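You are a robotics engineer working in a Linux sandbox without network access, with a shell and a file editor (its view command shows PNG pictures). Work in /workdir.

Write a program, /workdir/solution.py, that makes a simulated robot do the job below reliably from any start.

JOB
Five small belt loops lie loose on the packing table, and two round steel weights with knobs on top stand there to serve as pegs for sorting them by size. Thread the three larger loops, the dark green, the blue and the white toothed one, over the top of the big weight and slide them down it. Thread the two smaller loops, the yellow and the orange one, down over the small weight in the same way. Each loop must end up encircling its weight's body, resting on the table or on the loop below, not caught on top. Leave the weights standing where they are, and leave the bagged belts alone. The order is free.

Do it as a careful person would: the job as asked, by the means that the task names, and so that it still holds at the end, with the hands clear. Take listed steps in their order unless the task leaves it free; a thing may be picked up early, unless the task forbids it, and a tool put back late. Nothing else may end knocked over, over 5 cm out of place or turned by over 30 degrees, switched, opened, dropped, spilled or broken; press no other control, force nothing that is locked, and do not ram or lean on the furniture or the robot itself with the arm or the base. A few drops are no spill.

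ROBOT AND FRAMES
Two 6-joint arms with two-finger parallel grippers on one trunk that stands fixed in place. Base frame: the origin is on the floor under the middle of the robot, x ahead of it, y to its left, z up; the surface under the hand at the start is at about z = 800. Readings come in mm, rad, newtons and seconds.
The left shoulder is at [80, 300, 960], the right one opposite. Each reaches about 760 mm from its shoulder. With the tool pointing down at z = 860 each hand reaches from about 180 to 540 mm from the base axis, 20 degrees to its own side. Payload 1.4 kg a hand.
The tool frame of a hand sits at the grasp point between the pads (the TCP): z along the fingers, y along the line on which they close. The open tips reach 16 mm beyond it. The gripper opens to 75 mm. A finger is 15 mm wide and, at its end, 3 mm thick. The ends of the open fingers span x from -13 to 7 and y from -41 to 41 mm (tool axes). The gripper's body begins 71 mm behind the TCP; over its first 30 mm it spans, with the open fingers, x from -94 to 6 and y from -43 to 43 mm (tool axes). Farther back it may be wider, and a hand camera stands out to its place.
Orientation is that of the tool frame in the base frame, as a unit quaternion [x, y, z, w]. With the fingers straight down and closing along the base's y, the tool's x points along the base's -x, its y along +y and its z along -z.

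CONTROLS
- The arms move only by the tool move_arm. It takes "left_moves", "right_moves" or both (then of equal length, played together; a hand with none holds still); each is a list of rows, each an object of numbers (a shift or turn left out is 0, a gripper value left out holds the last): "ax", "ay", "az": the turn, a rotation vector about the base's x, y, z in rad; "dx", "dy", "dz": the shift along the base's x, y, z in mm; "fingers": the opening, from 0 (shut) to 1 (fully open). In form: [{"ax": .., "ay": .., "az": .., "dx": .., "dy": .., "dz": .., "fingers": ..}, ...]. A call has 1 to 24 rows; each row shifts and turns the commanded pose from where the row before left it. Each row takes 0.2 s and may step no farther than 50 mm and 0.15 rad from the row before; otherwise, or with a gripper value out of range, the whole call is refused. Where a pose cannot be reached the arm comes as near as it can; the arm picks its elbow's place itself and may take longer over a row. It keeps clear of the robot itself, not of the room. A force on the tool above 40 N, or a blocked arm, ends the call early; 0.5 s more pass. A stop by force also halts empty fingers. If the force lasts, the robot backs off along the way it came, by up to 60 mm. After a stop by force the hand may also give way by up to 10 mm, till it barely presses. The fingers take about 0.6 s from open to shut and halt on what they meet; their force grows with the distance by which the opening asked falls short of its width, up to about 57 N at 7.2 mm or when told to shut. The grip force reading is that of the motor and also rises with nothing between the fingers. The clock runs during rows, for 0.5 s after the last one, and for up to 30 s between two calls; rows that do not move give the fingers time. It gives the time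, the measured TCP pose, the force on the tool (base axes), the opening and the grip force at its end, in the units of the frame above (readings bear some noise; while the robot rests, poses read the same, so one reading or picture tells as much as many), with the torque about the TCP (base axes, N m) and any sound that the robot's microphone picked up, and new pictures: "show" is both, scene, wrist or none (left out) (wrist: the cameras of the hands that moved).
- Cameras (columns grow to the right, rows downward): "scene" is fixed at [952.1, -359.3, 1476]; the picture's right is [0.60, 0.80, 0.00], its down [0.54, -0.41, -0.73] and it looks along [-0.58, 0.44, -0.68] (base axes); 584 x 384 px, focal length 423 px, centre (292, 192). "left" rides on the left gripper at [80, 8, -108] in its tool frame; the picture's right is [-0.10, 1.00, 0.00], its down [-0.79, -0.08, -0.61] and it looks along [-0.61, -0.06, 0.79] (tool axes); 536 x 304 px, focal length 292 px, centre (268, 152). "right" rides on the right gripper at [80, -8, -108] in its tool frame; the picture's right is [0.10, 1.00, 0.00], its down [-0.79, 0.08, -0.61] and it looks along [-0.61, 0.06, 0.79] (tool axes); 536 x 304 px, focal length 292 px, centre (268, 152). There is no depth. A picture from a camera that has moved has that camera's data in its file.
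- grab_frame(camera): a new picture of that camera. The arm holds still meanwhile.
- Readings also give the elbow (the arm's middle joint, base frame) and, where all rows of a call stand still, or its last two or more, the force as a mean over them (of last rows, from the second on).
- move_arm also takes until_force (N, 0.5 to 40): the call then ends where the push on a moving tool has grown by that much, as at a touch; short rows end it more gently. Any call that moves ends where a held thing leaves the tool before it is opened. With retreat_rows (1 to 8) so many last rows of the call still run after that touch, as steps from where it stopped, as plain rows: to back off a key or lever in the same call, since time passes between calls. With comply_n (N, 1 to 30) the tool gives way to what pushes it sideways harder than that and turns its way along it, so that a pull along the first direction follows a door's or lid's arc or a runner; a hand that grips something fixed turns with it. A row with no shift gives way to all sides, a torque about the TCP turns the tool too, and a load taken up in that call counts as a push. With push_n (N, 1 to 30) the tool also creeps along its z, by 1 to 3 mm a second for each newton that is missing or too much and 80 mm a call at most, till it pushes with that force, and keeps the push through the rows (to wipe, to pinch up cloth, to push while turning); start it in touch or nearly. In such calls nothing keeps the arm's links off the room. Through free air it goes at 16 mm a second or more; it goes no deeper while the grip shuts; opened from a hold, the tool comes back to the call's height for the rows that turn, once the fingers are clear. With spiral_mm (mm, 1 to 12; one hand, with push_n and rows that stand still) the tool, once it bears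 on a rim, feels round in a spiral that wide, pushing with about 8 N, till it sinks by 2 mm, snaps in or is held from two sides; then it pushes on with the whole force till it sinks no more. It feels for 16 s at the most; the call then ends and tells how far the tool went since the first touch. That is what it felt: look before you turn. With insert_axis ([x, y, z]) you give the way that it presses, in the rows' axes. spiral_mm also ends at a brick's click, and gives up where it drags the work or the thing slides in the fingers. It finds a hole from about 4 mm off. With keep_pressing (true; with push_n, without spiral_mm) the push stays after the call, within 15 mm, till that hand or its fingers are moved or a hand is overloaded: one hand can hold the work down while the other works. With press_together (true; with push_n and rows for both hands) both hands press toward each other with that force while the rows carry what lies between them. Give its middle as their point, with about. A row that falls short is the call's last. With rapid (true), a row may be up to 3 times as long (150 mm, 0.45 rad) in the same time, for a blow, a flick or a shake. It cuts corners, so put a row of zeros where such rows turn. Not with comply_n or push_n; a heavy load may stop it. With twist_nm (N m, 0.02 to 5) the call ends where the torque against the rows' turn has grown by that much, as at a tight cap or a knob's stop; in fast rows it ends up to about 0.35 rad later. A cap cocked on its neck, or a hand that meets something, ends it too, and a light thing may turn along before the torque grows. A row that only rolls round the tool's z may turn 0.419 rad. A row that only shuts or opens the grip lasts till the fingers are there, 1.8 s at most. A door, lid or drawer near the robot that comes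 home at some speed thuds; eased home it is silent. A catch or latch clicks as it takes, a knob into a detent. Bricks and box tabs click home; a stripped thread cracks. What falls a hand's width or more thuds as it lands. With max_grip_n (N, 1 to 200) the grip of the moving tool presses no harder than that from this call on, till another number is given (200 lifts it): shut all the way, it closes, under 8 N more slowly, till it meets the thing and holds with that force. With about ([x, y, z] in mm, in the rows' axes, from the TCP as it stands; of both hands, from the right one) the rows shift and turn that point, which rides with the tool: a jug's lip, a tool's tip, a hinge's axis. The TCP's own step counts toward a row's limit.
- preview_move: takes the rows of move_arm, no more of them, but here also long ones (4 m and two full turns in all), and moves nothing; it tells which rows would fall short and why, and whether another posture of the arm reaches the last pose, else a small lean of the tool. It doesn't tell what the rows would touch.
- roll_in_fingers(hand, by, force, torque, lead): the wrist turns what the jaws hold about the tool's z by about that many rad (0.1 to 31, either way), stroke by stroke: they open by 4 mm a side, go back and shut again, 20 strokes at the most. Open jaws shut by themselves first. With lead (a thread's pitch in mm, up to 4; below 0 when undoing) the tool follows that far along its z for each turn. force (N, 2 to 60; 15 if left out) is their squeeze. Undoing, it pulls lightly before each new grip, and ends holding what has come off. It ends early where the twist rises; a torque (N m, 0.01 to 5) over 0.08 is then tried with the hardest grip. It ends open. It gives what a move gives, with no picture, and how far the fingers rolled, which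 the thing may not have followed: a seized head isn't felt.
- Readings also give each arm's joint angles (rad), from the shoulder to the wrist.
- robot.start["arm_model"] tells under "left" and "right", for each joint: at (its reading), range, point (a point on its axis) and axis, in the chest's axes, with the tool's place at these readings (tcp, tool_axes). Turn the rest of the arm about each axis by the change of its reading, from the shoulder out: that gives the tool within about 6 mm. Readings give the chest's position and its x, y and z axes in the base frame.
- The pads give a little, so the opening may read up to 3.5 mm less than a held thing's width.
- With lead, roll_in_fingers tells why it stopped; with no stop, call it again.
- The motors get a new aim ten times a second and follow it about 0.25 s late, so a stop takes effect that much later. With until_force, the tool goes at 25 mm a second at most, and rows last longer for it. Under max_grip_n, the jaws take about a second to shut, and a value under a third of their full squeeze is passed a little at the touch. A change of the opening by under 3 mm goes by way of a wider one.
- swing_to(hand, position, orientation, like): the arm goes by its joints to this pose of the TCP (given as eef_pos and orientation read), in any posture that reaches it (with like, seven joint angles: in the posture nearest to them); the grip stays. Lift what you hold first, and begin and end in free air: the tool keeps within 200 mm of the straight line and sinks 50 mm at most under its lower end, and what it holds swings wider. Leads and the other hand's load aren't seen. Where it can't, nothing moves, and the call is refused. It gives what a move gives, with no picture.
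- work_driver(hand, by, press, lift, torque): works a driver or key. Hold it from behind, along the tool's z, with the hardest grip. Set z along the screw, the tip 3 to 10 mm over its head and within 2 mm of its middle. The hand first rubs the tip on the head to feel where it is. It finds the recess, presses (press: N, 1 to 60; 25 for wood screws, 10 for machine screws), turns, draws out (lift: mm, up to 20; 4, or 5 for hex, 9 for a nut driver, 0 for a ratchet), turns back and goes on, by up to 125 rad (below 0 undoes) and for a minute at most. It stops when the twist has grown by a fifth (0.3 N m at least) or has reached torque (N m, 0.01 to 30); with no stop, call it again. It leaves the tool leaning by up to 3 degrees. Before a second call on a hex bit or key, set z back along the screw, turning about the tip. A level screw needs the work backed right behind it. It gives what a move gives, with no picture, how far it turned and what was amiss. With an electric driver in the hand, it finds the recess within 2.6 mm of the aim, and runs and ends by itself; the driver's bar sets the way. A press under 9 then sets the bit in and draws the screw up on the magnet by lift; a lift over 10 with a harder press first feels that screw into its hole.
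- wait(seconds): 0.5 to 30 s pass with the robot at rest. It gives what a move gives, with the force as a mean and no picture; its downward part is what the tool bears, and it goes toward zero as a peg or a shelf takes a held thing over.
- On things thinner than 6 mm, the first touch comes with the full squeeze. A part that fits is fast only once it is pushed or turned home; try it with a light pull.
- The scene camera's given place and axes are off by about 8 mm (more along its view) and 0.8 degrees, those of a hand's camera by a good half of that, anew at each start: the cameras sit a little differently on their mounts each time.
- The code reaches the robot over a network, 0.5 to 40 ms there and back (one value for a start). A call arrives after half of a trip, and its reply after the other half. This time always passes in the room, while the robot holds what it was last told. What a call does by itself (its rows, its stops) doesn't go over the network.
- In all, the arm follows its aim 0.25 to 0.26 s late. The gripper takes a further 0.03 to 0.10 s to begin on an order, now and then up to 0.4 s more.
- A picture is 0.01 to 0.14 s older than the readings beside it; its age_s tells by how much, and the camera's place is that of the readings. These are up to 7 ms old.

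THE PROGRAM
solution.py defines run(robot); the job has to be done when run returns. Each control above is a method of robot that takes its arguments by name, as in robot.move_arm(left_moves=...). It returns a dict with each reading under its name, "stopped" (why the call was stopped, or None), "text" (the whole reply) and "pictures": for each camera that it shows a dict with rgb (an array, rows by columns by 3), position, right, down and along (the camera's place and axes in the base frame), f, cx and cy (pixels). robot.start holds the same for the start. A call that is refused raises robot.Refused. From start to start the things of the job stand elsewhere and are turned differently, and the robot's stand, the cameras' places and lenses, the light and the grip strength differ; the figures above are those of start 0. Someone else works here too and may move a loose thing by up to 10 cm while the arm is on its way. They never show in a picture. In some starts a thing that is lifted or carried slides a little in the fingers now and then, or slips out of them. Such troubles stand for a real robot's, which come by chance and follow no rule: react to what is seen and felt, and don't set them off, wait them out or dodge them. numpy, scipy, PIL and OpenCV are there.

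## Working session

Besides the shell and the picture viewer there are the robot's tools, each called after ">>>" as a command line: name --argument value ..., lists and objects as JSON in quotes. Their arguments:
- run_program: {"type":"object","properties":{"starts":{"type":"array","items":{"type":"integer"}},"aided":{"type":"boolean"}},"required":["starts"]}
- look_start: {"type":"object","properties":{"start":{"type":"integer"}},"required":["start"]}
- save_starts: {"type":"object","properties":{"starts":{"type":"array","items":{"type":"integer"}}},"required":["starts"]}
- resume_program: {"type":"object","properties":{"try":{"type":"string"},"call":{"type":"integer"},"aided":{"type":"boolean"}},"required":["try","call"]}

Start 0 reads:
time: 0.0
left_eef_pos: [398.1, 300.4, 884.8]
left_orientation: [0.001, 1.0, -0.003, 0.002]
left_wrist_force: [-0.2, 0.7, -0.3]
left_ft_torque: [-0.03, 0.03, 0.03]
left_opening: 74.9
left_gripper_force: 0.0
left_joint angles: [-0.003, 0.466, 0.0, 1.628, 1.042, 1.564, -0.005]
left_elbow: [198.9, 301.0, 1195.9]
right_eef_pos: [396.1, -299.6, 884.1]
right_orientation: [-0.005, 1.0, -0.003, -0.003]
right_wrist_force: [-0.4, 0.6, 0.3]
right_ft_torque: [-0.06, 0.01, 0.06]
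right_opening: 74.9
right_gripper_force: 0.1
right_joint angles: [0.005, 0.469, 0.0, 1.63, 1.049, 1.578, -0.005]
right_elbow: [199.2, -299.0, 1195.8]
chest position: [-0.0, -0.1, 960.0]
chest axes: [[1.0, 0.0, 0.0], [0.0, 1.0, 0.0], [0.0, 0.0, 1.0]]
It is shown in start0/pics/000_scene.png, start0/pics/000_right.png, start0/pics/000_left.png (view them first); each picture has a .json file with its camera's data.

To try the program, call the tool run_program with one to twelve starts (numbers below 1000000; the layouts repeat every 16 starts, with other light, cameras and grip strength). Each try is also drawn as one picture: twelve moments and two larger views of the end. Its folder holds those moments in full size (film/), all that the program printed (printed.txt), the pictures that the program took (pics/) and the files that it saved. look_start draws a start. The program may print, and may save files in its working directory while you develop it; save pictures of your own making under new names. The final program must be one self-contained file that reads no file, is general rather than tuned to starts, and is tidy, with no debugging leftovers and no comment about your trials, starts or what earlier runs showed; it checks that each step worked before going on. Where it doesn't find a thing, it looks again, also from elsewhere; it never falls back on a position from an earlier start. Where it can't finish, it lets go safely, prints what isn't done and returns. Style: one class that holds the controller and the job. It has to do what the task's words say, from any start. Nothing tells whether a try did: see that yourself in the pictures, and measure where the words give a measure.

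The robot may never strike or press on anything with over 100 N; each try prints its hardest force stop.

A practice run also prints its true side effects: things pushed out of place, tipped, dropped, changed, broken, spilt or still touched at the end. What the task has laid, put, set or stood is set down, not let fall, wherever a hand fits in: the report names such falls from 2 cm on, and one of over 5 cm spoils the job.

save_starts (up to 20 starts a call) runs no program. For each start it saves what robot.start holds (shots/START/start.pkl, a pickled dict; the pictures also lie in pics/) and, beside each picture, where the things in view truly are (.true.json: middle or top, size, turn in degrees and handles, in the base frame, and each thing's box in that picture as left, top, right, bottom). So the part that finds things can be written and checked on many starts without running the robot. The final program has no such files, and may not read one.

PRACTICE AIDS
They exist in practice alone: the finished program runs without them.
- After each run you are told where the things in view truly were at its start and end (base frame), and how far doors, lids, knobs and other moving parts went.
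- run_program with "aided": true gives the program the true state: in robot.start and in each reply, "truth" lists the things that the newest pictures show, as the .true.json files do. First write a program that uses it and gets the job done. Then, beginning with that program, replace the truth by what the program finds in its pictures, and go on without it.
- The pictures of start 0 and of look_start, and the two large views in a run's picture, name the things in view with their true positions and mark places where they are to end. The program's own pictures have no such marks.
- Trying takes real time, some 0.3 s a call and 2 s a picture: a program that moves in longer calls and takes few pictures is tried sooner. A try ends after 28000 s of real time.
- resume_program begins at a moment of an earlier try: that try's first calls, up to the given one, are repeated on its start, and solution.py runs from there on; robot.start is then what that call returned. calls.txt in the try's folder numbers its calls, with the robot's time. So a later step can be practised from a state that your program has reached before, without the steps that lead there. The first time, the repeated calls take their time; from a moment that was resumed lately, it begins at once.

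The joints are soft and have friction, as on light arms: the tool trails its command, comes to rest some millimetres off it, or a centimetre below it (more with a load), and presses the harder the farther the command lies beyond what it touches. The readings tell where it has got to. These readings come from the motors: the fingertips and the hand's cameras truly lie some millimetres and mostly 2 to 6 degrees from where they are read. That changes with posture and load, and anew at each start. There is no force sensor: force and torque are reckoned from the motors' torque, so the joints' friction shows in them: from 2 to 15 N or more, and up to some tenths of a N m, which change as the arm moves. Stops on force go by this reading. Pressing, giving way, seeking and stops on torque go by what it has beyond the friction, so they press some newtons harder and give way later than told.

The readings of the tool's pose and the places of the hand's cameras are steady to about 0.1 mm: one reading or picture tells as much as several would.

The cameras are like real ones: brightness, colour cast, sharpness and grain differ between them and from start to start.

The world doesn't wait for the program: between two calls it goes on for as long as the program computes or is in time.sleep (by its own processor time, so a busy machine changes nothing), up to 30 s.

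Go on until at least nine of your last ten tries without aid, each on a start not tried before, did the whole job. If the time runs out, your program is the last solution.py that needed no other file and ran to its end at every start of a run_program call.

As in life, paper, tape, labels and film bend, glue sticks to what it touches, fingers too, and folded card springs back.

```bash
cd /workdir; ls -laR . | head -50; cat start0/pics/*.json; nproc; free -g; python3 -V; pip list 2>/dev/null | head -50
```

```text
.:
total 16
drwxr-xr-x  4 agent agent 4096 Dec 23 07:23 .
drwxr-xr-x 22 root  root  4096 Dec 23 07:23 ..
drwxr-xr-x  2 agent agent 4096 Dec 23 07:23 pics
drwxr-xr-x  3 agent agent 4096 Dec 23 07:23 start0

./pics:
total 8
drwxr-xr-x 2 agent agent 4096 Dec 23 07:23 .
drwxr-xr-x 4 agent agent 4096 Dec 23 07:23 ..

./start0:
total 12
drwxr-xr-x 3 agent agent 4096 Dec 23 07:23 .
drwxr-xr-x 4 agent agent 4096 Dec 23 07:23 ..
drwxr-xr-x 2 agent agent 4096 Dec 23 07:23 pics

./start0/pics:
total 736
drwxr-xr-x 2 agent agent   4096 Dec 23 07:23 .
drwxr-xr-x 3 agent agent   4096 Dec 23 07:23 ..
-rw-r--r-- 1 agent agent    192 Jan  1  1970 000_left.json
-rw-r--r-- 1 agent agent 217080 Jan  1  1970 000_left.png
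-rw-r--r-- 1 agent agent    196 Jan  1  1970 000_right.json
-rw-r--r-- 1 agent agent 203194 Jan  1  1970 000_right.png
-rw-r--r-- 1 agent agent    196 Jan  1  1970 000_scene.json
-rw-r--r-- 1 agent agent 308080 Jan  1  1970 000_scene.png
{"position": [317.9, 308.5, 991.7], "right": [0.1, 0.995, -0.0051], "down": [0.7825, -0.0754, 0.6181], "along": [0.6147, -0.0659, -0.7861], "f": 291.8, "cx": 268.0, "cy": 152.0, "age_s": 0.07}{"position": [316.6, -308.0, 992.6], "right": [-0.1077, 0.9941, -0.0059], "down": [0.7884, 0.0891, 0.6087], "along": [0.6056, 0.061, -0.7934], "f": 291.8, "cx": 268.0, "cy": 152.0, "age_s": 0.079}{"position": [952.1, -359.3, 1476.0], "right": [0.6037, 0.7972, 0.0], "down": [0.5437, -0.4117, -0.7314], "along": [-0.5831, 0.4415, -0.6819], "f": 423.4, "cx": 292.0, "cy": 192.0, "age_s": 0.087}2
               total        used        free      shared  buff/cache   available
Mem:               3           0           3           0           0           3
Swap:              0           0           0
Python 3.13.15
```

View /workdir/start0/pics/000_scene.png

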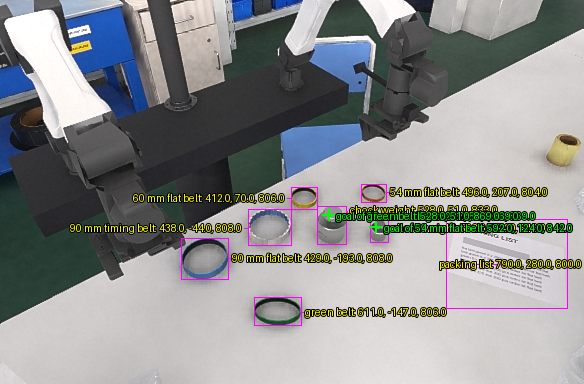

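View /workdir/start0/pics/000_right.png

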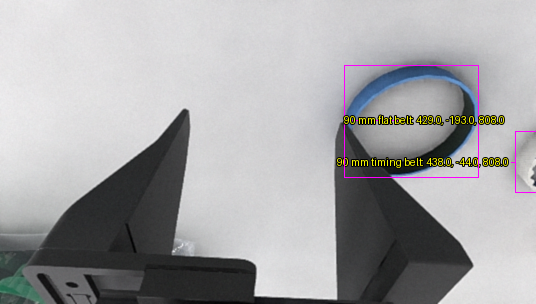

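View /workdir/start0/pics/000_left.png

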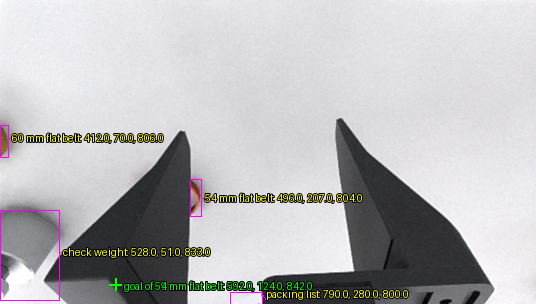

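>>> save_starts --starts '[0,1,2,3,4,5,6,7,8,9,10,11,12,13,14,15]'

```text
shots/0: start.pkl, pics/000_scene.true.json, pics/000_right.true.json, pics/000_left.true.json
shots/1: start.pkl, pics/000_scene.true.json, pics/000_right.true.json, pics/000_left.true.json
shots/2: start.pkl, pics/000_scene.true.json, pics/000_right.true.json, pics/000_left.true.json
shots/3: start.pkl, pics/000_scene.true.json, pics/000_right.true.json, pics/000_left.true.json
shots/4: start.pkl, pics/000_scene.true.json, pics/000_right.true.json, pics/000_left.true.json
shots/5: start.pkl, pics/000_scene.true.json, pics/000_right.true.json, pics/000_left.true.json
shots/6: start.pkl, pics/000_scene.true.json, pics/000_right.true.json, pics/000_left.true.json
shots/7: start.pkl, pics/000_scene.true.json, pics/000_right.true.json, pics/000_left.true.json
shots/8: start.pkl, pics/000_scene.true.json, pics/000_right.true.json, pics/000_left.true.json
shots/9: start.pkl, pics/000_scene.true.json, pics/000_right.true.json, pics/000_left.true.json
shots/10: start.pkl, pics/000_scene.true.json, pics/000_right.true.json, pics/000_left.true.json
shots/11: start.pkl, pics/000_scene.true.json, pics/000_right.true.json, pics/000_left.true.json
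shots/12: start.pkl, pics/000_scene.true.json, pics/000_right.true.json, pics/000_left.true.json
shots/13: start.pkl, pics/000_scene.true.json, pics/000_right.true.json, pics/000_left.true.json
shots/14: start.pkl, pics/000_scene.true.json, pics/000_right.true.json, pics/000_left.true.json
shots/15: start.pkl, pics/000_scene.true.json, pics/000_right.true.json, pics/000_left.true.json
```

```bash
cd /workdir; ls -R shots | head -30; cat shots/0/pics/*scene*.true.json; python3 -c "
import numpy, scipy, cv2, PIL; print(numpy.__version__, scipy.__version__, cv2.__version__, PIL.__version__)
import matplotlib"
```

```text
shots:
0
1
10
11
12
13
14
15
2
3
4
5
6
7
8
9

shots/0:
pics
start.pkl

shots/0/pics:
000_left.json
000_left.png
000_left.true.json
000_right.json
000_right.png
000_right.true.json
000_scene.json
{"time_s": 0.0, "things": [{"name": "60 mm flat belt", "centre": [412.0, 70.0, 806.0], "size": [60.0, 52.0, 12.0], "yaw": -34.0, "tilt": 0, "foot_top_z": [800.0, 812.0], "box": [291, 187, 317, 209]}, {"name": "check weight", "centre": [592.0, 124.0, 819.0], "size": [34.0, 33.0, 39.0], "yaw": -86.0, "tilt": 0, "foot_top_z": [800.0, 839.0], "box": [370, 220, 388, 242]}, {"name": "54 mm flat belt", "centre": [496.0, 207.0, 804.0], "size": [54.0, 47.0, 8.0], "yaw": 77.0, "tilt": 0, "foot_top_z": [800.0, 808.0], "box": [361, 184, 386, 202]}, {"name": "90 mm timing belt", "centre": [438.0, -44.0, 808.0], "size": [90.0, 78.0, 16.0], "yaw": 93.0, "tilt": 0, "foot_top_z": [800.0, 816.0], "box": [248, 209, 291, 245]}, {"name": "check weight", "centre": [528.0, 51.0, 833.0], "size": [59.0, 57.0, 66.0], "yaw": 10.0, "tilt": 0, "foot_top_z": [800.0, 866.0], "box": [317, 206, 346, 244]}, {"name": "90 mm flat belt", "centre": [429.0, -193.0, 808.0], "size": [90.0, 78.0, 16.0], "yaw":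 -157.0, "tilt": 0, "foot_top_z": [800.0, 816.0], "box": [181, 238, 228, 279]}, {"name": "green belt", "centre": [611.0, -147.0, 806.0], "size": [83.0, 49.0, 13.0], "yaw": 49.0, "tilt": 0, "foot_top_z": [800.0, 813.0], "box": [254, 297, 301, 325]}, {"name": "packing list", "centre": [790.0, 280.0, 800.0], "corners": [[662.0, 292.0, 800.0], [736.0, 163.0, 800.0], [918.0, 268.0, 801.0], [844.0, 397.0, 800.0]], "top_z": 801.0, "own_corners": [[736.0, 163.0, 800.0], [918.0, 268.0, 801.0], [844.0, 397.0, 800.0], [662.0, 292.0, 800.0]], "lies_open": 1.0, "box": [446, 219, 567, 308]}]}2.3.5 1.16.1 4.12.0 12.3.0Traceback (most recent call last):
  File "<string>", line 3, in <module>
    import matplotlib
ModuleNotFoundError: No module named 'matplotlib'
```

```bash
cd /workdir; cat > /tmp/l.py <<'E'
import json,pickle
for s in range(16):
    t=json.load(open(f'shots/{s}/pics/000_scene.true.json'))['things']
    d=pickle.load(open(f'shots/{s}/start.pkl','rb'))
    print('---',s, d['left_eef_pos'], d['right_eef_pos'], d['pictures']['scene']['position'], d['pictures']['scene']['f'],d['pictures']['left']['f'])
    for x in sorted(t,key=lambda x:x['name']):
        print('   ',x['name'],x['centre'],x.get('size'),x.get('yaw'),x.get('foot_top_z'))
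d=pickle.load(open('shots/0/start.pkl','rb'))
for k,v in d.items():
    if k!='pictures': print(k,v)
print({k:v for k,v in d['pictures']['left'].items() if k!='rgb'})
E
python3 /tmp/l.py
```

```text
--- 0 [398.1, 300.4, 884.8] [396.1, -299.6, 884.1] [ 952.1 -359.3 1476. ] 423.4 291.8
    54 mm flat belt [496.0, 207.0, 804.0] [54.0, 47.0, 8.0] 77.0 [800.0, 808.0]
    60 mm flat belt [412.0, 70.0, 806.0] [60.0, 52.0, 12.0] -34.0 [800.0, 812.0]
    90 mm flat belt [429.0, -193.0, 808.0] [90.0, 78.0, 16.0] -157.0 [800.0, 816.0]
    90 mm timing belt [438.0, -44.0, 808.0] [90.0, 78.0, 16.0] 93.0 [800.0, 816.0]
    check weight [592.0, 124.0, 819.0] [34.0, 33.0, 39.0] -86.0 [800.0, 839.0]
    check weight [528.0, 51.0, 833.0] [59.0, 57.0, 66.0] 10.0 [800.0, 866.0]
    green belt [611.0, -147.0, 806.0] [83.0, 49.0, 13.0] 49.0 [800.0, 813.0]
    packing list [790.0, 280.0, 800.0] None None None
--- 1 [397.1, 300.7, 885.4] [398.7, -299.3, 884.4] [1010.9 -285.9 1531.1] 415.4 291.8
    54 mm flat belt [417.0, 187.0, 804.0] [54.0, 47.0, 8.0] -151.0 [800.0, 808.0]
    60 mm flat belt [421.0, 39.0, 806.0] [60.0, 52.0, 12.0] -113.0 [800.0, 812.0]
    90 mm flat belt [454.0, -203.0, 808.0] [90.0, 78.0, 16.0] 110.0 [800.0, 816.0]
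    90 mm timing belt [481.0, -84.0, 808.0] [90.0, 78.0, 16.0] 81.0 [800.0, 816.0]
    check weight [570.0, 154.0, 819.0] [34.0, 33.0, 39.0] 45.0 [800.0, 839.0]
    check weight [575.0, 0.0, 833.0] [59.0, 57.0, 66.0] -15.0 [800.0, 866.0]
    green belt [699.0, -123.0, 806.0] [83.0, 49.0, 13.0] 17.0 [800.0, 813.0]
    packing list [790.0, 280.0, 800.0] None None None
--- 2 [397.0, 300.2, 885.1] [398.8, -299.3, 884.5] [ 992.1 -171.3 1480.6] 456.3 291.8
    54 mm flat belt [396.0, 230.0, 804.0] [54.0, 47.0, 8.0] -111.0 [800.0, 808.0]
    60 mm flat belt [427.0, 34.0, 806.0] [60.0, 52.0, 12.0] 92.0 [800.0, 812.0]
    90 mm flat belt [414.0, -203.0, 808.0] [90.0, 78.0, 16.0] -35.0 [800.0, 816.0]
    90 mm timing belt [444.0, -66.0, 808.0] [90.0, 78.0, 16.0] 154.0 [800.0, 816.0]
    check weight [504.0, 163.0, 819.0] [34.0, 33.0, 39.0] -102.0 [800.0, 839.0]
    check weight [565.0, -44.0, 833.0] [59.0, 57.0, 66.0] -178.0 [800.0, 866.0]
    green belt [566.0, -146.0, 806.0] [83.0, 49.0, 13.0] 33.0 [800.0, 813.0]
    packing list [790.0, 280.0, 800.0] None None None
--- 3 [398.4, 300.8, 885.3] [397.7, -299.6, 884.3] [ 919.9  212.4 1638.8] 527.5 291.8
    54 mm flat belt [354.0, 241.0, 804.0] [54.0, 47.0, 8.0] -20.0 [800.0, 808.0]
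    60 mm flat belt [376.0, 67.0, 806.0] [60.0, 52.0, 12.0] 85.0 [800.0, 812.0]
    90 mm flat belt [432.0, -201.0, 808.0] [90.0, 78.0, 16.0] -35.0 [800.0, 816.0]
    90 mm timing belt [408.0, -72.0, 808.0] [90.0, 78.0, 16.0] -27.0 [800.0, 816.0]
    bag of belts [701.0, -562.0, 890.0] [424.0, 444.0, 180.0] 93.0 [800.0, 980.0]
    check weight [487.0, 179.0, 819.0] [34.0, 33.0, 39.0] -52.0 [800.0, 839.0]
    check weight [544.0, -75.0, 833.0] [59.0, 57.0, 66.0] 95.0 [800.0, 866.0]
    green belt [594.0, -248.0, 806.0] [83.0, 49.0, 13.0] -85.0 [800.0, 813.0]
    packing list [740.0, 280.0, 800.0] None None None
--- 4 [397.6, 302.9, 885.6] [397.8, -303.1, 884.7] [1104.1   89.4 1466.3] 503.2 291.8
    54 mm flat belt [449.0, 365.0, 804.0] [54.0, 47.0, 8.0] -152.0 [800.0, 808.0]
    60 mm flat belt [391.0, 122.0, 806.0] [60.0, 52.0, 12.0] -33.0 [800.0, 812.0]
    90 mm flat belt [418.0, -128.0, 808.0] [90.0, 78.0, 16.0] -91.0 [800.0, 816.0]
    90 mm timing belt [422.0, 14.0, 808.0] [90.0, 78.0, 16.0] -71.0 [800.0, 816.0]
    bag of belts [751.0, -512.0, 890.0] [424.0, 444.0, 180.0] 93.0 [800.0, 980.0]
    check weight [575.0, 204.0, 819.0] [34.0, 33.0, 39.0] -29.0 [800.0, 839.0]
    check weight [553.0, 99.0, 833.0] [59.0, 57.0, 66.0] 131.0 [800.0, 866.0]
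    green belt [624.0, -116.0, 806.0] [83.0, 49.0, 13.0] -7.0 [800.0, 813.0]
    packing list [790.0, 330.0, 800.0] None None None
--- 5 [396.8, 300.1, 885.1] [396.8, -302.5, 884.5] [1057.4 -126.3 1528.2] 470.8 291.8
    54 mm flat belt [498.0, 348.0, 804.0] [54.0, 47.0, 8.0] -107.0 [800.0, 808.0]
    60 mm flat belt [463.0, 91.0, 806.0] [60.0, 52.0, 12.0] 177.0 [800.0, 812.0]
    90 mm flat belt [470.0, -159.0, 808.0] [90.0, 78.0, 16.0] 30.0 [800.0, 816.0]
    90 mm timing belt [446.0, -28.0, 808.0] [90.0, 78.0, 16.0] 41.0 [800.0, 816.0]
    check weight [564.0, 226.0, 819.0] [34.0, 33.0, 39.0] -21.0 [800.0, 839.0]
    check weight [567.0, 16.0, 833.0] [59.0, 57.0, 66.0] -90.0 [800.0, 866.0]
    green belt [630.0, -181.0, 806.0] [83.0, 49.0, 13.0] -83.0 [800.0, 813.0]
--- 6 [397.7, 302.6, 885.6] [397.6, -299.8, 884.7] [ 981.6  -10.6 1637.9] 527.5 291.8
    54 mm flat belt [465.0, 171.0, 804.0] [54.0, 47.0, 8.0] 45.0 [800.0, 808.0]
    60 mm flat belt [447.0, 7.0, 806.0] [60.0, 52.0, 12.0] -78.0 [800.0, 812.0]
    90 mm flat belt [425.0, -241.0, 808.0] [90.0, 78.0, 16.0] 71.0 [800.0, 816.0]
    90 mm timing belt [466.0, -126.0, 808.0] [90.0, 78.0, 16.0] 8.0 [800.0, 816.0]
    check weight [631.0, 130.0, 819.0] [34.0, 33.0, 39.0] 3.0 [800.0, 839.0]
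    check weight [609.0, -88.0, 833.0] [59.0, 57.0, 66.0] 73.0 [800.0, 866.0]
    green belt [617.0, -242.0, 806.0] [83.0, 49.0, 13.0] 80.0 [800.0, 813.0]
--- 7 [396.5, 297.6, 885.3] [398.0, -300.3, 884.1] [ 969.1  459.  1494.6] 527.5 291.8
    54 mm flat belt [377.0, 322.0, 804.0] [54.0, 47.0, 8.0] -71.0 [800.0, 808.0]
    60 mm flat belt [383.0, 90.0, 806.0] [60.0, 52.0, 12.0] -113.0 [800.0, 812.0]
    90 mm flat belt [432.0, -205.0, 808.0] [90.0, 78.0, 16.0] 87.0 [800.0, 816.0]
    90 mm timing belt [412.0, -68.0, 808.0] [90.0, 78.0, 16.0] 127.0 [800.0, 816.0]
    bag of belts [701.0, -562.0, 890.0] [424.0, 444.0, 180.0] 93.0 [800.0, 980.0]
    check weight [466.0, 110.0, 819.0] [34.0, 33.0, 39.0] 90.0 [800.0, 839.0]
    check weight [545.0, -40.0, 833.0] [59.0, 57.0, 66.0] 98.0 [800.0, 866.0]
    green belt [658.0, -166.0, 806.0] [83.0, 49.0, 13.0] -148.0 [800.0, 813.0]
    packing list [740.0, 280.0, 800.0] None None None
--- 8 [395.5, 299.4, 887.5] [397.2, -300.7, 884.6] [ 842.7 -485.9 1987.2] 527.5 291.8
    54 mm flat belt [350.0, 309.0, 804.0] [54.0, 47.0, 8.0] 123.0 [800.0, 808.0]
    60 mm flat belt [355.0, 78.0, 806.0] [60.0, 52.0, 12.0] -78.0 [800.0, 812.0]
    90 mm flat belt [400.0, -160.0, 808.0] [90.0, 78.0, 16.0] 90.0 [800.0, 816.0]
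    90 mm timing belt [326.0, -44.0, 808.0] [90.0, 78.0, 16.0] 122.0 [800.0, 816.0]
    bag of belts [701.0, -512.0, 890.0] [424.0, 444.0, 180.0] 93.0 [800.0, 980.0]
    check weight [449.0, 201.0, 819.0] [34.0, 33.0, 39.0] 158.0 [800.0, 839.0]
    check weight [466.0, -48.0, 833.0] [59.0, 57.0, 66.0] -63.0 [800.0, 866.0]
    green belt [541.0, -226.0, 806.0] [83.0, 49.0, 13.0] 143.0 [800.0, 813.0]
    packing list [740.0, 330.0, 800.0] None None None
--- 9 [394.4, 302.6, 888.1] [397.9, -299.6, 884.4] [ 726.4 -460.4 1625.8] 423.9 291.8
    54 mm flat belt [469.0, 342.0, 804.0] [54.0, 47.0, 8.0] -47.0 [800.0, 808.0]
    60 mm flat belt [581.0, 111.0, 806.0] [60.0, 52.0, 12.0] -148.0 [800.0, 812.0]
    90 mm flat belt [459.0, -124.0, 808.0] [90.0, 78.0, 16.0] 170.0 [800.0, 816.0]
    90 mm timing belt [499.0, 4.0, 808.0] [90.0, 78.0, 16.0] 164.0 [800.0, 816.0]
    check weight [605.0, 237.0, 819.0] [34.0, 33.0, 39.0] -44.0 [800.0, 839.0]
    check weight [606.0, -30.0, 833.0] [59.0, 57.0, 66.0] 74.0 [800.0, 866.0]
    green belt [698.0, -137.0, 806.0] [83.0, 49.0, 13.0] -115.0 [800.0, 813.0]
--- 10 [398.0, 299.8, 886.6] [395.5, -302.2, 885.3] [ 677.8 -410.2 1650.4] 428.9 291.8
    54 mm flat belt [417.0, 225.0, 804.0] [54.0, 47.0, 8.0] -140.0 [800.0, 808.0]
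    60 mm flat belt [483.0, 44.0, 806.0] [60.0, 52.0, 12.0] 32.0 [800.0, 812.0]
    90 mm flat belt [501.0, -193.0, 808.0] [90.0, 78.0, 16.0] -29.0 [800.0, 816.0]
    90 mm timing belt [490.0, -70.0, 808.0] [90.0, 78.0, 16.0] -83.0 [800.0, 816.0]
    check weight [590.0, 176.0, 819.0] [34.0, 33.0, 39.0] -81.0 [800.0, 839.0]
    check weight [581.0, -89.0, 833.0] [59.0, 57.0, 66.0] 178.0 [800.0, 866.0]
    green belt [670.0, -154.0, 806.0] [83.0, 49.0, 13.0] -6.0 [800.0, 813.0]
    packing list [790.0, 280.0, 800.0] None None None
--- 11 [397.4, 302.8, 885.4] [397.8, -302.5, 884.5] [ 800.5 -533.6 1940.7] 527.5 291.8
    54 mm flat belt [390.0, 338.0, 804.0] [54.0, 47.0, 8.0] -66.0 [800.0, 808.0]
    60 mm flat belt [334.0, 149.0, 806.0] [60.0, 52.0, 12.0] -54.0 [800.0, 812.0]
    90 mm flat belt [384.0, -155.0, 808.0] [90.0, 78.0, 16.0] 118.0 [800.0, 816.0]
    90 mm timing belt [343.0, -37.0, 808.0] [90.0, 78.0, 16.0] -168.0 [800.0, 816.0]
    bag of belts [701.0, -512.0, 890.0] [424.0, 444.0, 180.0] 93.0 [800.0, 980.0]
    check weight [470.0, 253.0, 819.0] [34.0, 33.0, 39.0] 36.0 [800.0, 839.0]
    check weight [467.0, 68.0, 833.0] [59.0, 57.0, 66.0] -40.0 [800.0, 866.0]
    green belt [614.0, -95.0, 806.0] [83.0, 49.0, 13.0] -160.0 [800.0, 813.0]
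    packing list [740.0, 330.0, 800.0] None None None
--- 12 [397.4, 302.9, 885.5] [397.9, -302.5, 884.4] [1275.1 -425.5 1599.7] 527.5 291.8
    54 mm flat belt [471.0, 231.0, 804.0] [54.0, 47.0, 8.0] 46.0 [800.0, 808.0]
    60 mm flat belt [406.0, 80.0, 806.0] [60.0, 52.0, 12.0] -41.0 [800.0, 812.0]
    90 mm flat belt [459.0, -182.0, 808.0] [90.0, 78.0, 16.0] 23.0 [800.0, 816.0]
    90 mm timing belt [379.0, -34.0, 808.0] [90.0, 78.0, 16.0] -73.0 [800.0, 816.0]
    bag of belts [701.0, -562.0, 890.0] [424.0, 444.0, 180.0] 93.0 [800.0, 980.0]
    check weight [532.0, 142.0, 819.0] [34.0, 33.0, 39.0] 9.0 [800.0, 839.0]
    check weight [527.0, 33.0, 833.0] [59.0, 57.0, 66.0] 150.0 [800.0, 866.0]
    green belt [602.0, -149.0, 806.0] [83.0, 49.0, 13.0] 97.0 [800.0, 813.0]
    packing list [740.0, 280.0, 800.0] None None None
    roll of clear tape [640.0, 660.0, 830.0] [56.0, 56.0, 60.0] 90.0 [800.0, 860.0]
--- 13 [397.9, 301.0, 885.6] [397.6, -299.8, 884.3] [ 860.8 -520.7 1441.8] 438.5 291.8
    54 mm flat belt [391.0, 205.0, 804.0] [54.0, 47.0, 8.0] 33.0 [800.0, 808.0]
    60 mm flat belt [486.0, 117.0, 806.0] [60.0, 52.0, 12.0] 104.0 [800.0, 812.0]
    90 mm flat belt [450.0, -160.0, 808.0] [90.0, 78.0, 16.0] 90.0 [800.0, 816.0]
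    90 mm timing belt [431.0, -48.0, 808.0] [90.0, 78.0, 16.0] 160.0 [800.0, 816.0]
    bag of belts [751.0, -512.0, 890.0] [424.0, 444.0, 180.0] 93.0 [800.0, 980.0]
    check weight [572.0, 146.0, 819.0] [34.0, 33.0, 39.0] 63.0 [800.0, 839.0]
    check weight [549.0, 15.0, 833.0] [59.0, 57.0, 66.0] -64.0 [800.0, 866.0]
    green belt [624.0, -162.0, 806.0] [83.0, 49.0, 13.0] 27.0 [800.0, 813.0]
    packing list [790.0, 330.0, 800.0] None None None
--- 14 [393.8, 303.2, 888.7] [398.3, -299.7, 884.3] [ 919.2  -39.  1644.2] 515.1 291.8
    54 mm flat belt [405.0, 198.0, 804.0] [54.0, 47.0, 8.0] -142.0 [800.0, 808.0]
    60 mm flat belt [489.0, 103.0, 806.0] [60.0, 52.0, 12.0] 173.0 [800.0, 812.0]
    90 mm flat belt [397.0, -179.0, 808.0] [90.0, 78.0, 16.0] -74.0 [800.0, 816.0]
    90 mm timing belt [475.0, -24.0, 808.0] [90.0, 78.0, 16.0] -29.0 [800.0, 816.0]
    check weight [580.0, 147.0, 819.0] [34.0, 33.0, 39.0] -154.0 [800.0, 839.0]
    check weight [597.0, 7.0, 833.0] [59.0, 57.0, 66.0] 95.0 [800.0, 866.0]
    green belt [620.0, -173.0, 806.0] [83.0, 49.0, 13.0] 68.0 [800.0, 813.0]
    packing list [790.0, 280.0, 800.0] None None None
--- 15 [399.0, 300.5, 885.0] [397.0, -303.2, 884.2] [ 995.7 -326.2 1546.4] 385.6 291.8
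    54 mm flat belt [415.0, 240.0, 804.0] [54.0, 47.0, 8.0] 99.0 [800.0, 808.0]
    60 mm flat belt [388.0, 111.0, 806.0] [60.0, 52.0, 12.0] -130.0 [800.0, 812.0]
    90 mm flat belt [439.0, -139.0, 808.0] [90.0, 78.0, 16.0] 169.0 [800.0, 816.0]
    90 mm timing belt [444.0, 7.0, 808.0] [90.0, 78.0, 16.0] -166.0 [800.0, 816.0]
    bag of belts [751.0, -512.0, 890.0] [424.0, 444.0, 180.0] 93.0 [800.0, 980.0]
    check weight [490.0, 223.0, 819.0] [34.0, 33.0, 39.0] 2.0 [800.0, 839.0]
    check weight [574.0, 38.0, 833.0] [59.0, 57.0, 66.0] 135.0 [800.0, 866.0]
    green belt [702.0, -144.0, 806.0] [83.0, 49.0, 13.0] 62.0 [800.0, 813.0]
    packing list [790.0, 330.0, 800.0] None None None
stopped None
text time: 0.0
left_eef_pos: [398.1, 300.4, 884.8]
left_orientation: [0.001, 1.0, -0.003, 0.002]
left_wrist_force: [-0.2, 0.7, -0.3]
left_ft_torque: [-0.03, 0.03, 0.03]
left_opening: 74.9
left_gripper_force: 0.0
left_joint angles: [-0.003, 0.466, 0.0, 1.628, 1.042, 1.564, -0.005]
left_elbow: [198.9, 301.0, 1195.9]
right_eef_pos: [396.1, -299.6, 884.1]
right_orientation: [-0.005, 1.0, -0.003, -0.003]
right_wrist_force: [-0.4, 0.6, 0.3]
right_ft_torque: [-0.06, 0.01, 0.06]
right_opening: 74.9
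right_gripper_force: 0.1
right_joint angles: [0.005, 0.469, 0.0, 1.63, 1.049, 1.578, -0.005]
right_elbow: [199.2, -299.0, 1195.8]
chest position: [-0.0, -0.1, 960.0]
chest axes: [[1.0, 0.0, 0.0], [0.0, 1.0, 0.0], [0.0, 0.0, 1.0]]
time 0.0
left_eef_pos [398.1, 300.4, 884.8]
left_orientation [0.001, 1.0, -0.003, 0.002]
left_wrist_force [-0.2, 0.7, -0.3]
left_ft_torque [-0.03, 0.03, 0.03]
left_opening 74.9
left_gripper_force 0.0
left_joint angles [-0.003, 0.466, 0.0, 1.628, 1.042, 1.564, -0.005]
left_elbow [198.9, 301.0, 1195.9]
right_eef_pos [396.1, -299.6, 884.1]
right_orientation [-0.005, 1.0, -0.003, -0.003]
right_wrist_force [-0.4, 0.6, 0.3]
right_ft_torque [-0.06, 0.01, 0.06]
right_opening 74.9
right_gripper_force 0.1
right_joint angles [0.005, 0.469, 0.0, 1.63, 1.049, 1.578, -0.005]
right_elbow [199.2, -299.0, 1195.8]
chest position [-0.0, -0.1, 960.0]
chest axes [[1.0, 0.0, 0.0], [0.0, 1.0, 0.0], [0.0, 0.0, 1.0]]
arm_model {'left': {'at': [-0.00384, 0.46565, 0.0, 1.62839, 1.04161, 1.56416, -0.00593], 'range': [[-2.58309, 3.01942], [-1.53589, 2.05949], [0.0, 0.0], [0.03491, 3.05433], [-1.53589, 1.53589], [0.03491, 3.10669], [-2.05949, 2.05949]], 'point': [[60.0, 300.0, -40.9], [80.0, 300.1, 0.0], [80.0, 300.1, 0.0], [198.5, 300.5, 235.9], [440.7, 301.5, 165.4], [480.7, 301.6, 91.7], [441.4, 301.3, 56.1]], 'axis': [[0.0, 0.0, -1.0], [-0.0039, 1.0, 0.0], [0.0, 0.0, 0.0], [-0.0039, 1.0, 0.0], [-0.0039, 1.0, 0.0], [1.0, 0.0039, 0.0058], [-0.0058, 0.0065, 1.0]], 'slides': [False, False, False, False, False, False, False], 'tcp': [398.1, 300.5, -75.1], 'tool_axes': [[-1.0, 0.002, -0.0059], [0.002, 1.0, -0.0065], [0.0058, -0.0065, -1.0]]}, 'right': {'at': [0.00506, 0.46862, 0.0, 1.62926, 1.04842, 1.57795, -0.00541], 'range': [[-2.58309, 3.01942], [-1.53589, 2.05949], [0.0,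 0.0], [0.03491, 3.05433], [-1.53589, 1.53589], [0.03491, 3.10669], [-2.05949, 2.05949]], 'point': [[60.0, -300.0, -40.9], [80.0, -299.9, 0.0], [80.0, -299.9, 0.0], [199.2, -299.3, 235.5], [441.2, -298.0, 164.1], [480.3, -297.8, 89.9], [440.6, -298.3, 54.8]], 'axis': [[0.0, 0.0, 1.0], [-0.0051, 1.0, 0.0], [0.0, 0.0, 0.0], [-0.0051, 1.0, 0.0], [-0.0051, 1.0, 0.0], [-1.0, -0.0051, 0.0049], [-0.0048, -0.0071, -1.0]], 'slides': [False, False, False, False, False, False, False], 'tcp': [396.0, -299.7, -75.9], 'tool_axes': [[-0.9999, -0.0106, 0.0049], [-0.0106, 0.9999, -0.0071], [-0.0048, -0.0071, -1.0]]}}
{'position': array([317.9, 308.5, 991.7]), 'right': array([ 0.1   ,  0.995 , -0.0051]), 'down': array([ 0.7825, -0.0754,  0.6181]), 'along': array([ 0.6147, -0.0659, -0.7861]), 'f': 291.8, 'cx': 268.0, 'cy': 152.0, 'age_s': 0.07}
```

```bash
cd /workdir; mkdir -p view; python3 -c "
import cv2,numpy as np
for k in range(2):
    ims=[cv2.imread(f'shots/{s}/pics/000_scene.png') for s in range(8*k,8*k+8)]
    ims+= [np.zeros_like(ims[0])]
    cv2.imwrite(f'view/scenes{k}.png',np.vstack([np.hstack(ims[i*3:i*3+3]) for i in range(3)]))
"
```

```text
(no output)
```

View /workdir/view/scenes0.png

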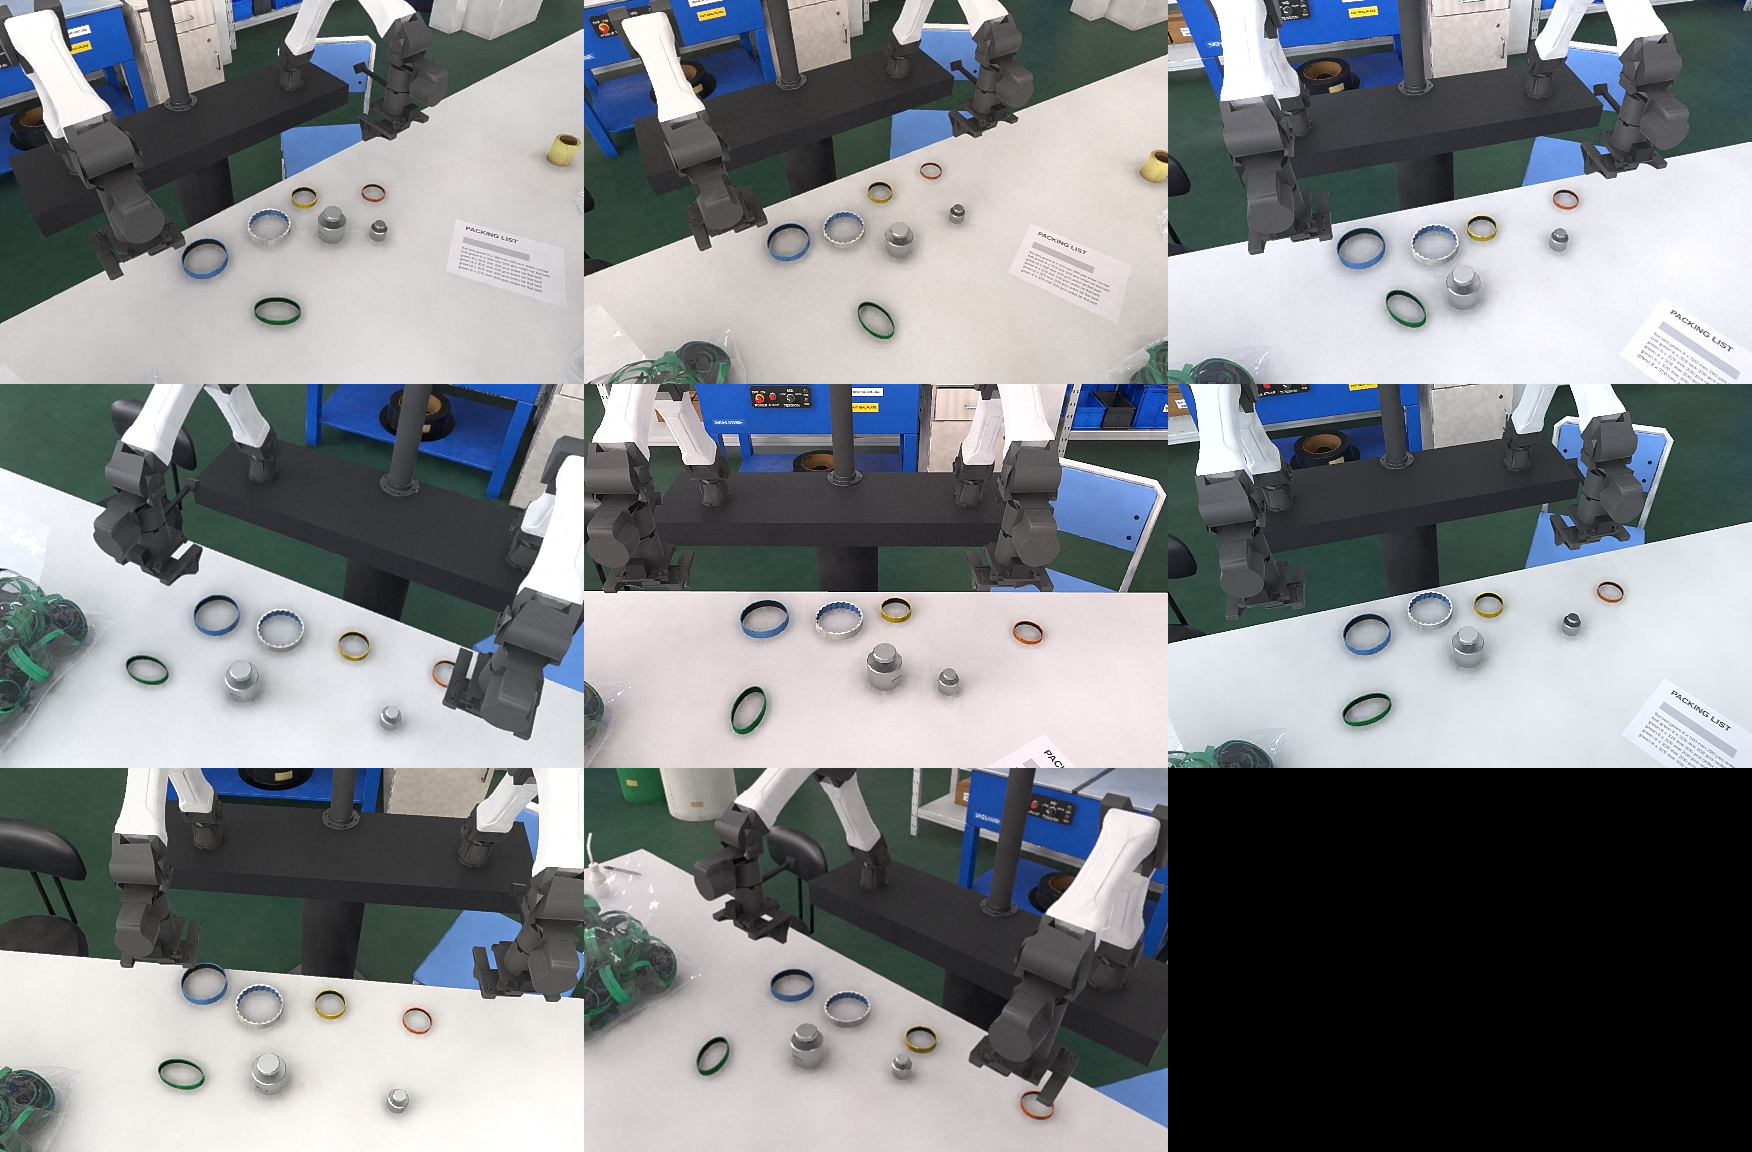

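View /workdir/view/scenes1.png

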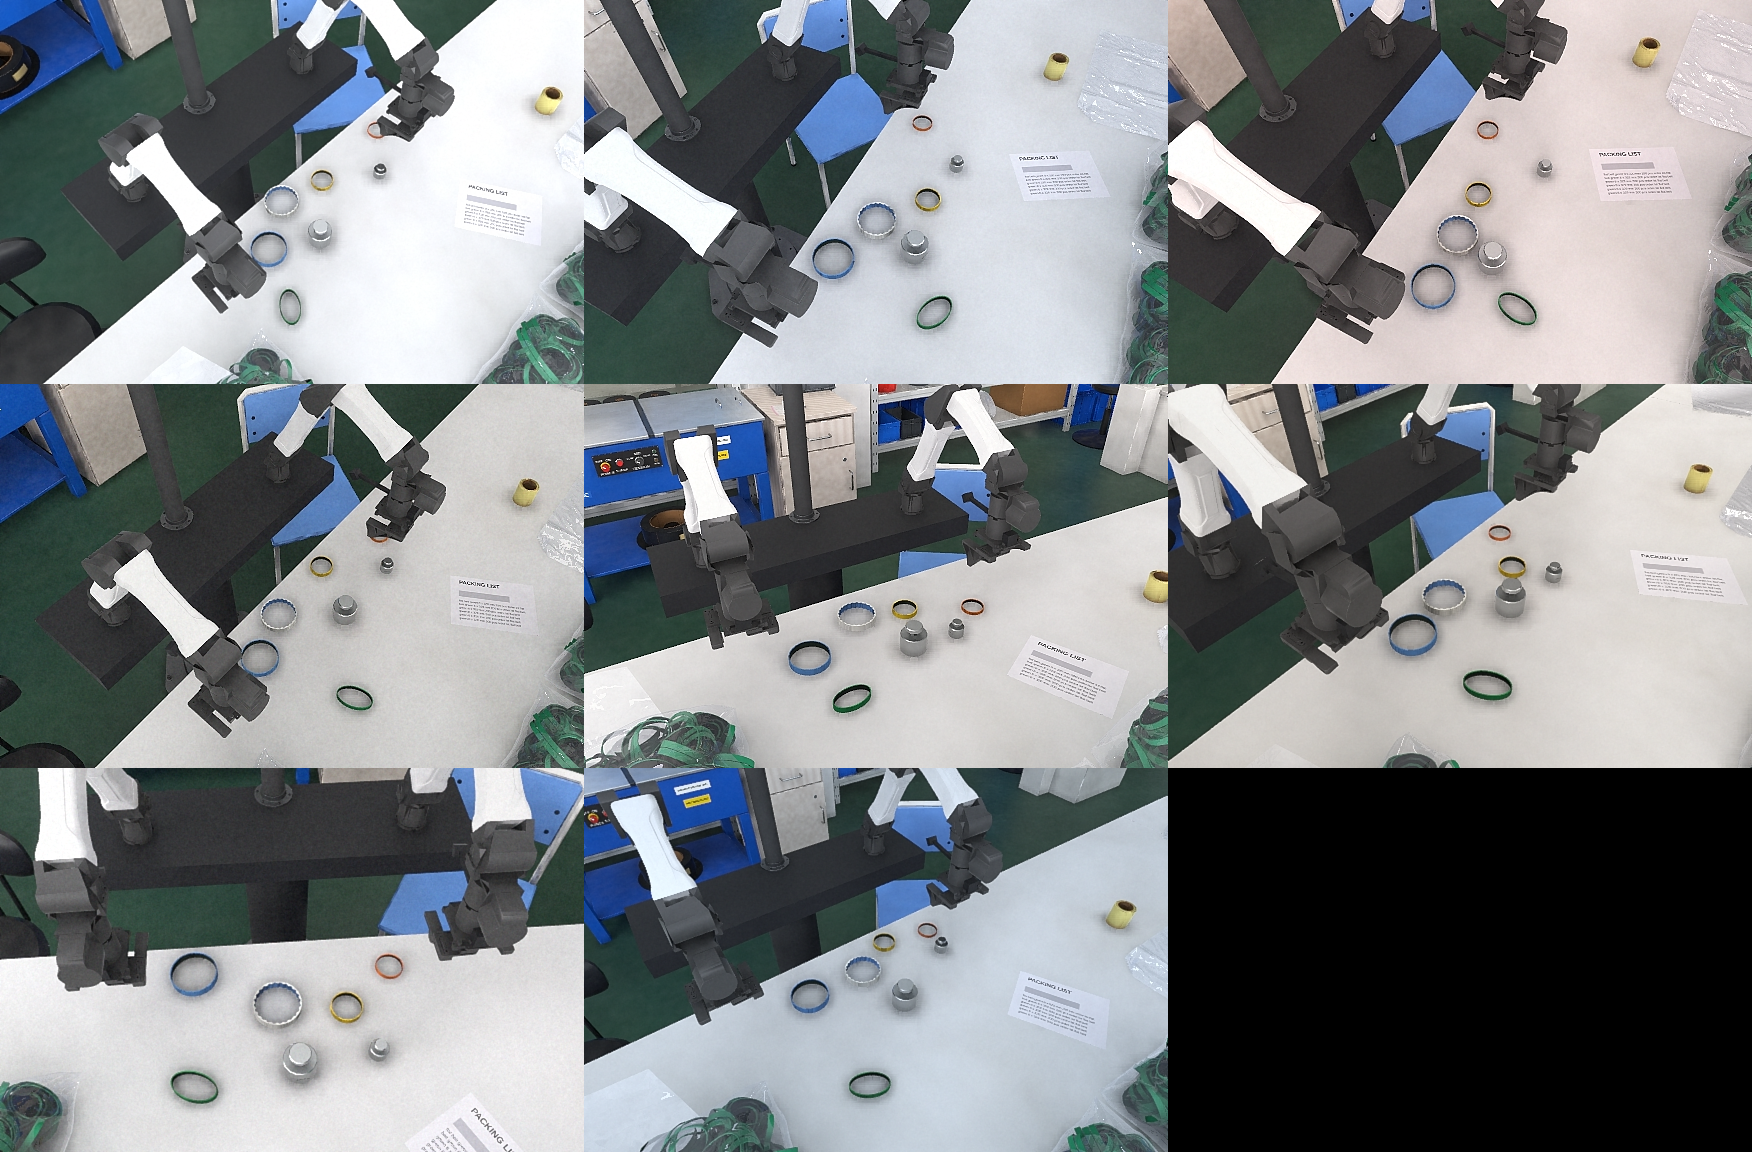

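```bash
cd /workdir; python3 -c "
import cv2,numpy as np
a=cv2.imread('shots/14/pics/000_scene.png')[170:350,150:430]
cv2.imwrite('view/z.png',cv2.resize(a,None,fx=5,fy=5,interpolation=cv2.INTER_CUBIC))
ims=[cv2.imread(f'shots/{s}/pics/000_{c}.png') for s in range(0,8) for c in ('left','right')][:15]
cv2.imwrite('view/w.png',np.vstack([np.hstack(ims[i*3:i*3+3]) for i in range(5)]))
"
```

```text
(no output)
```

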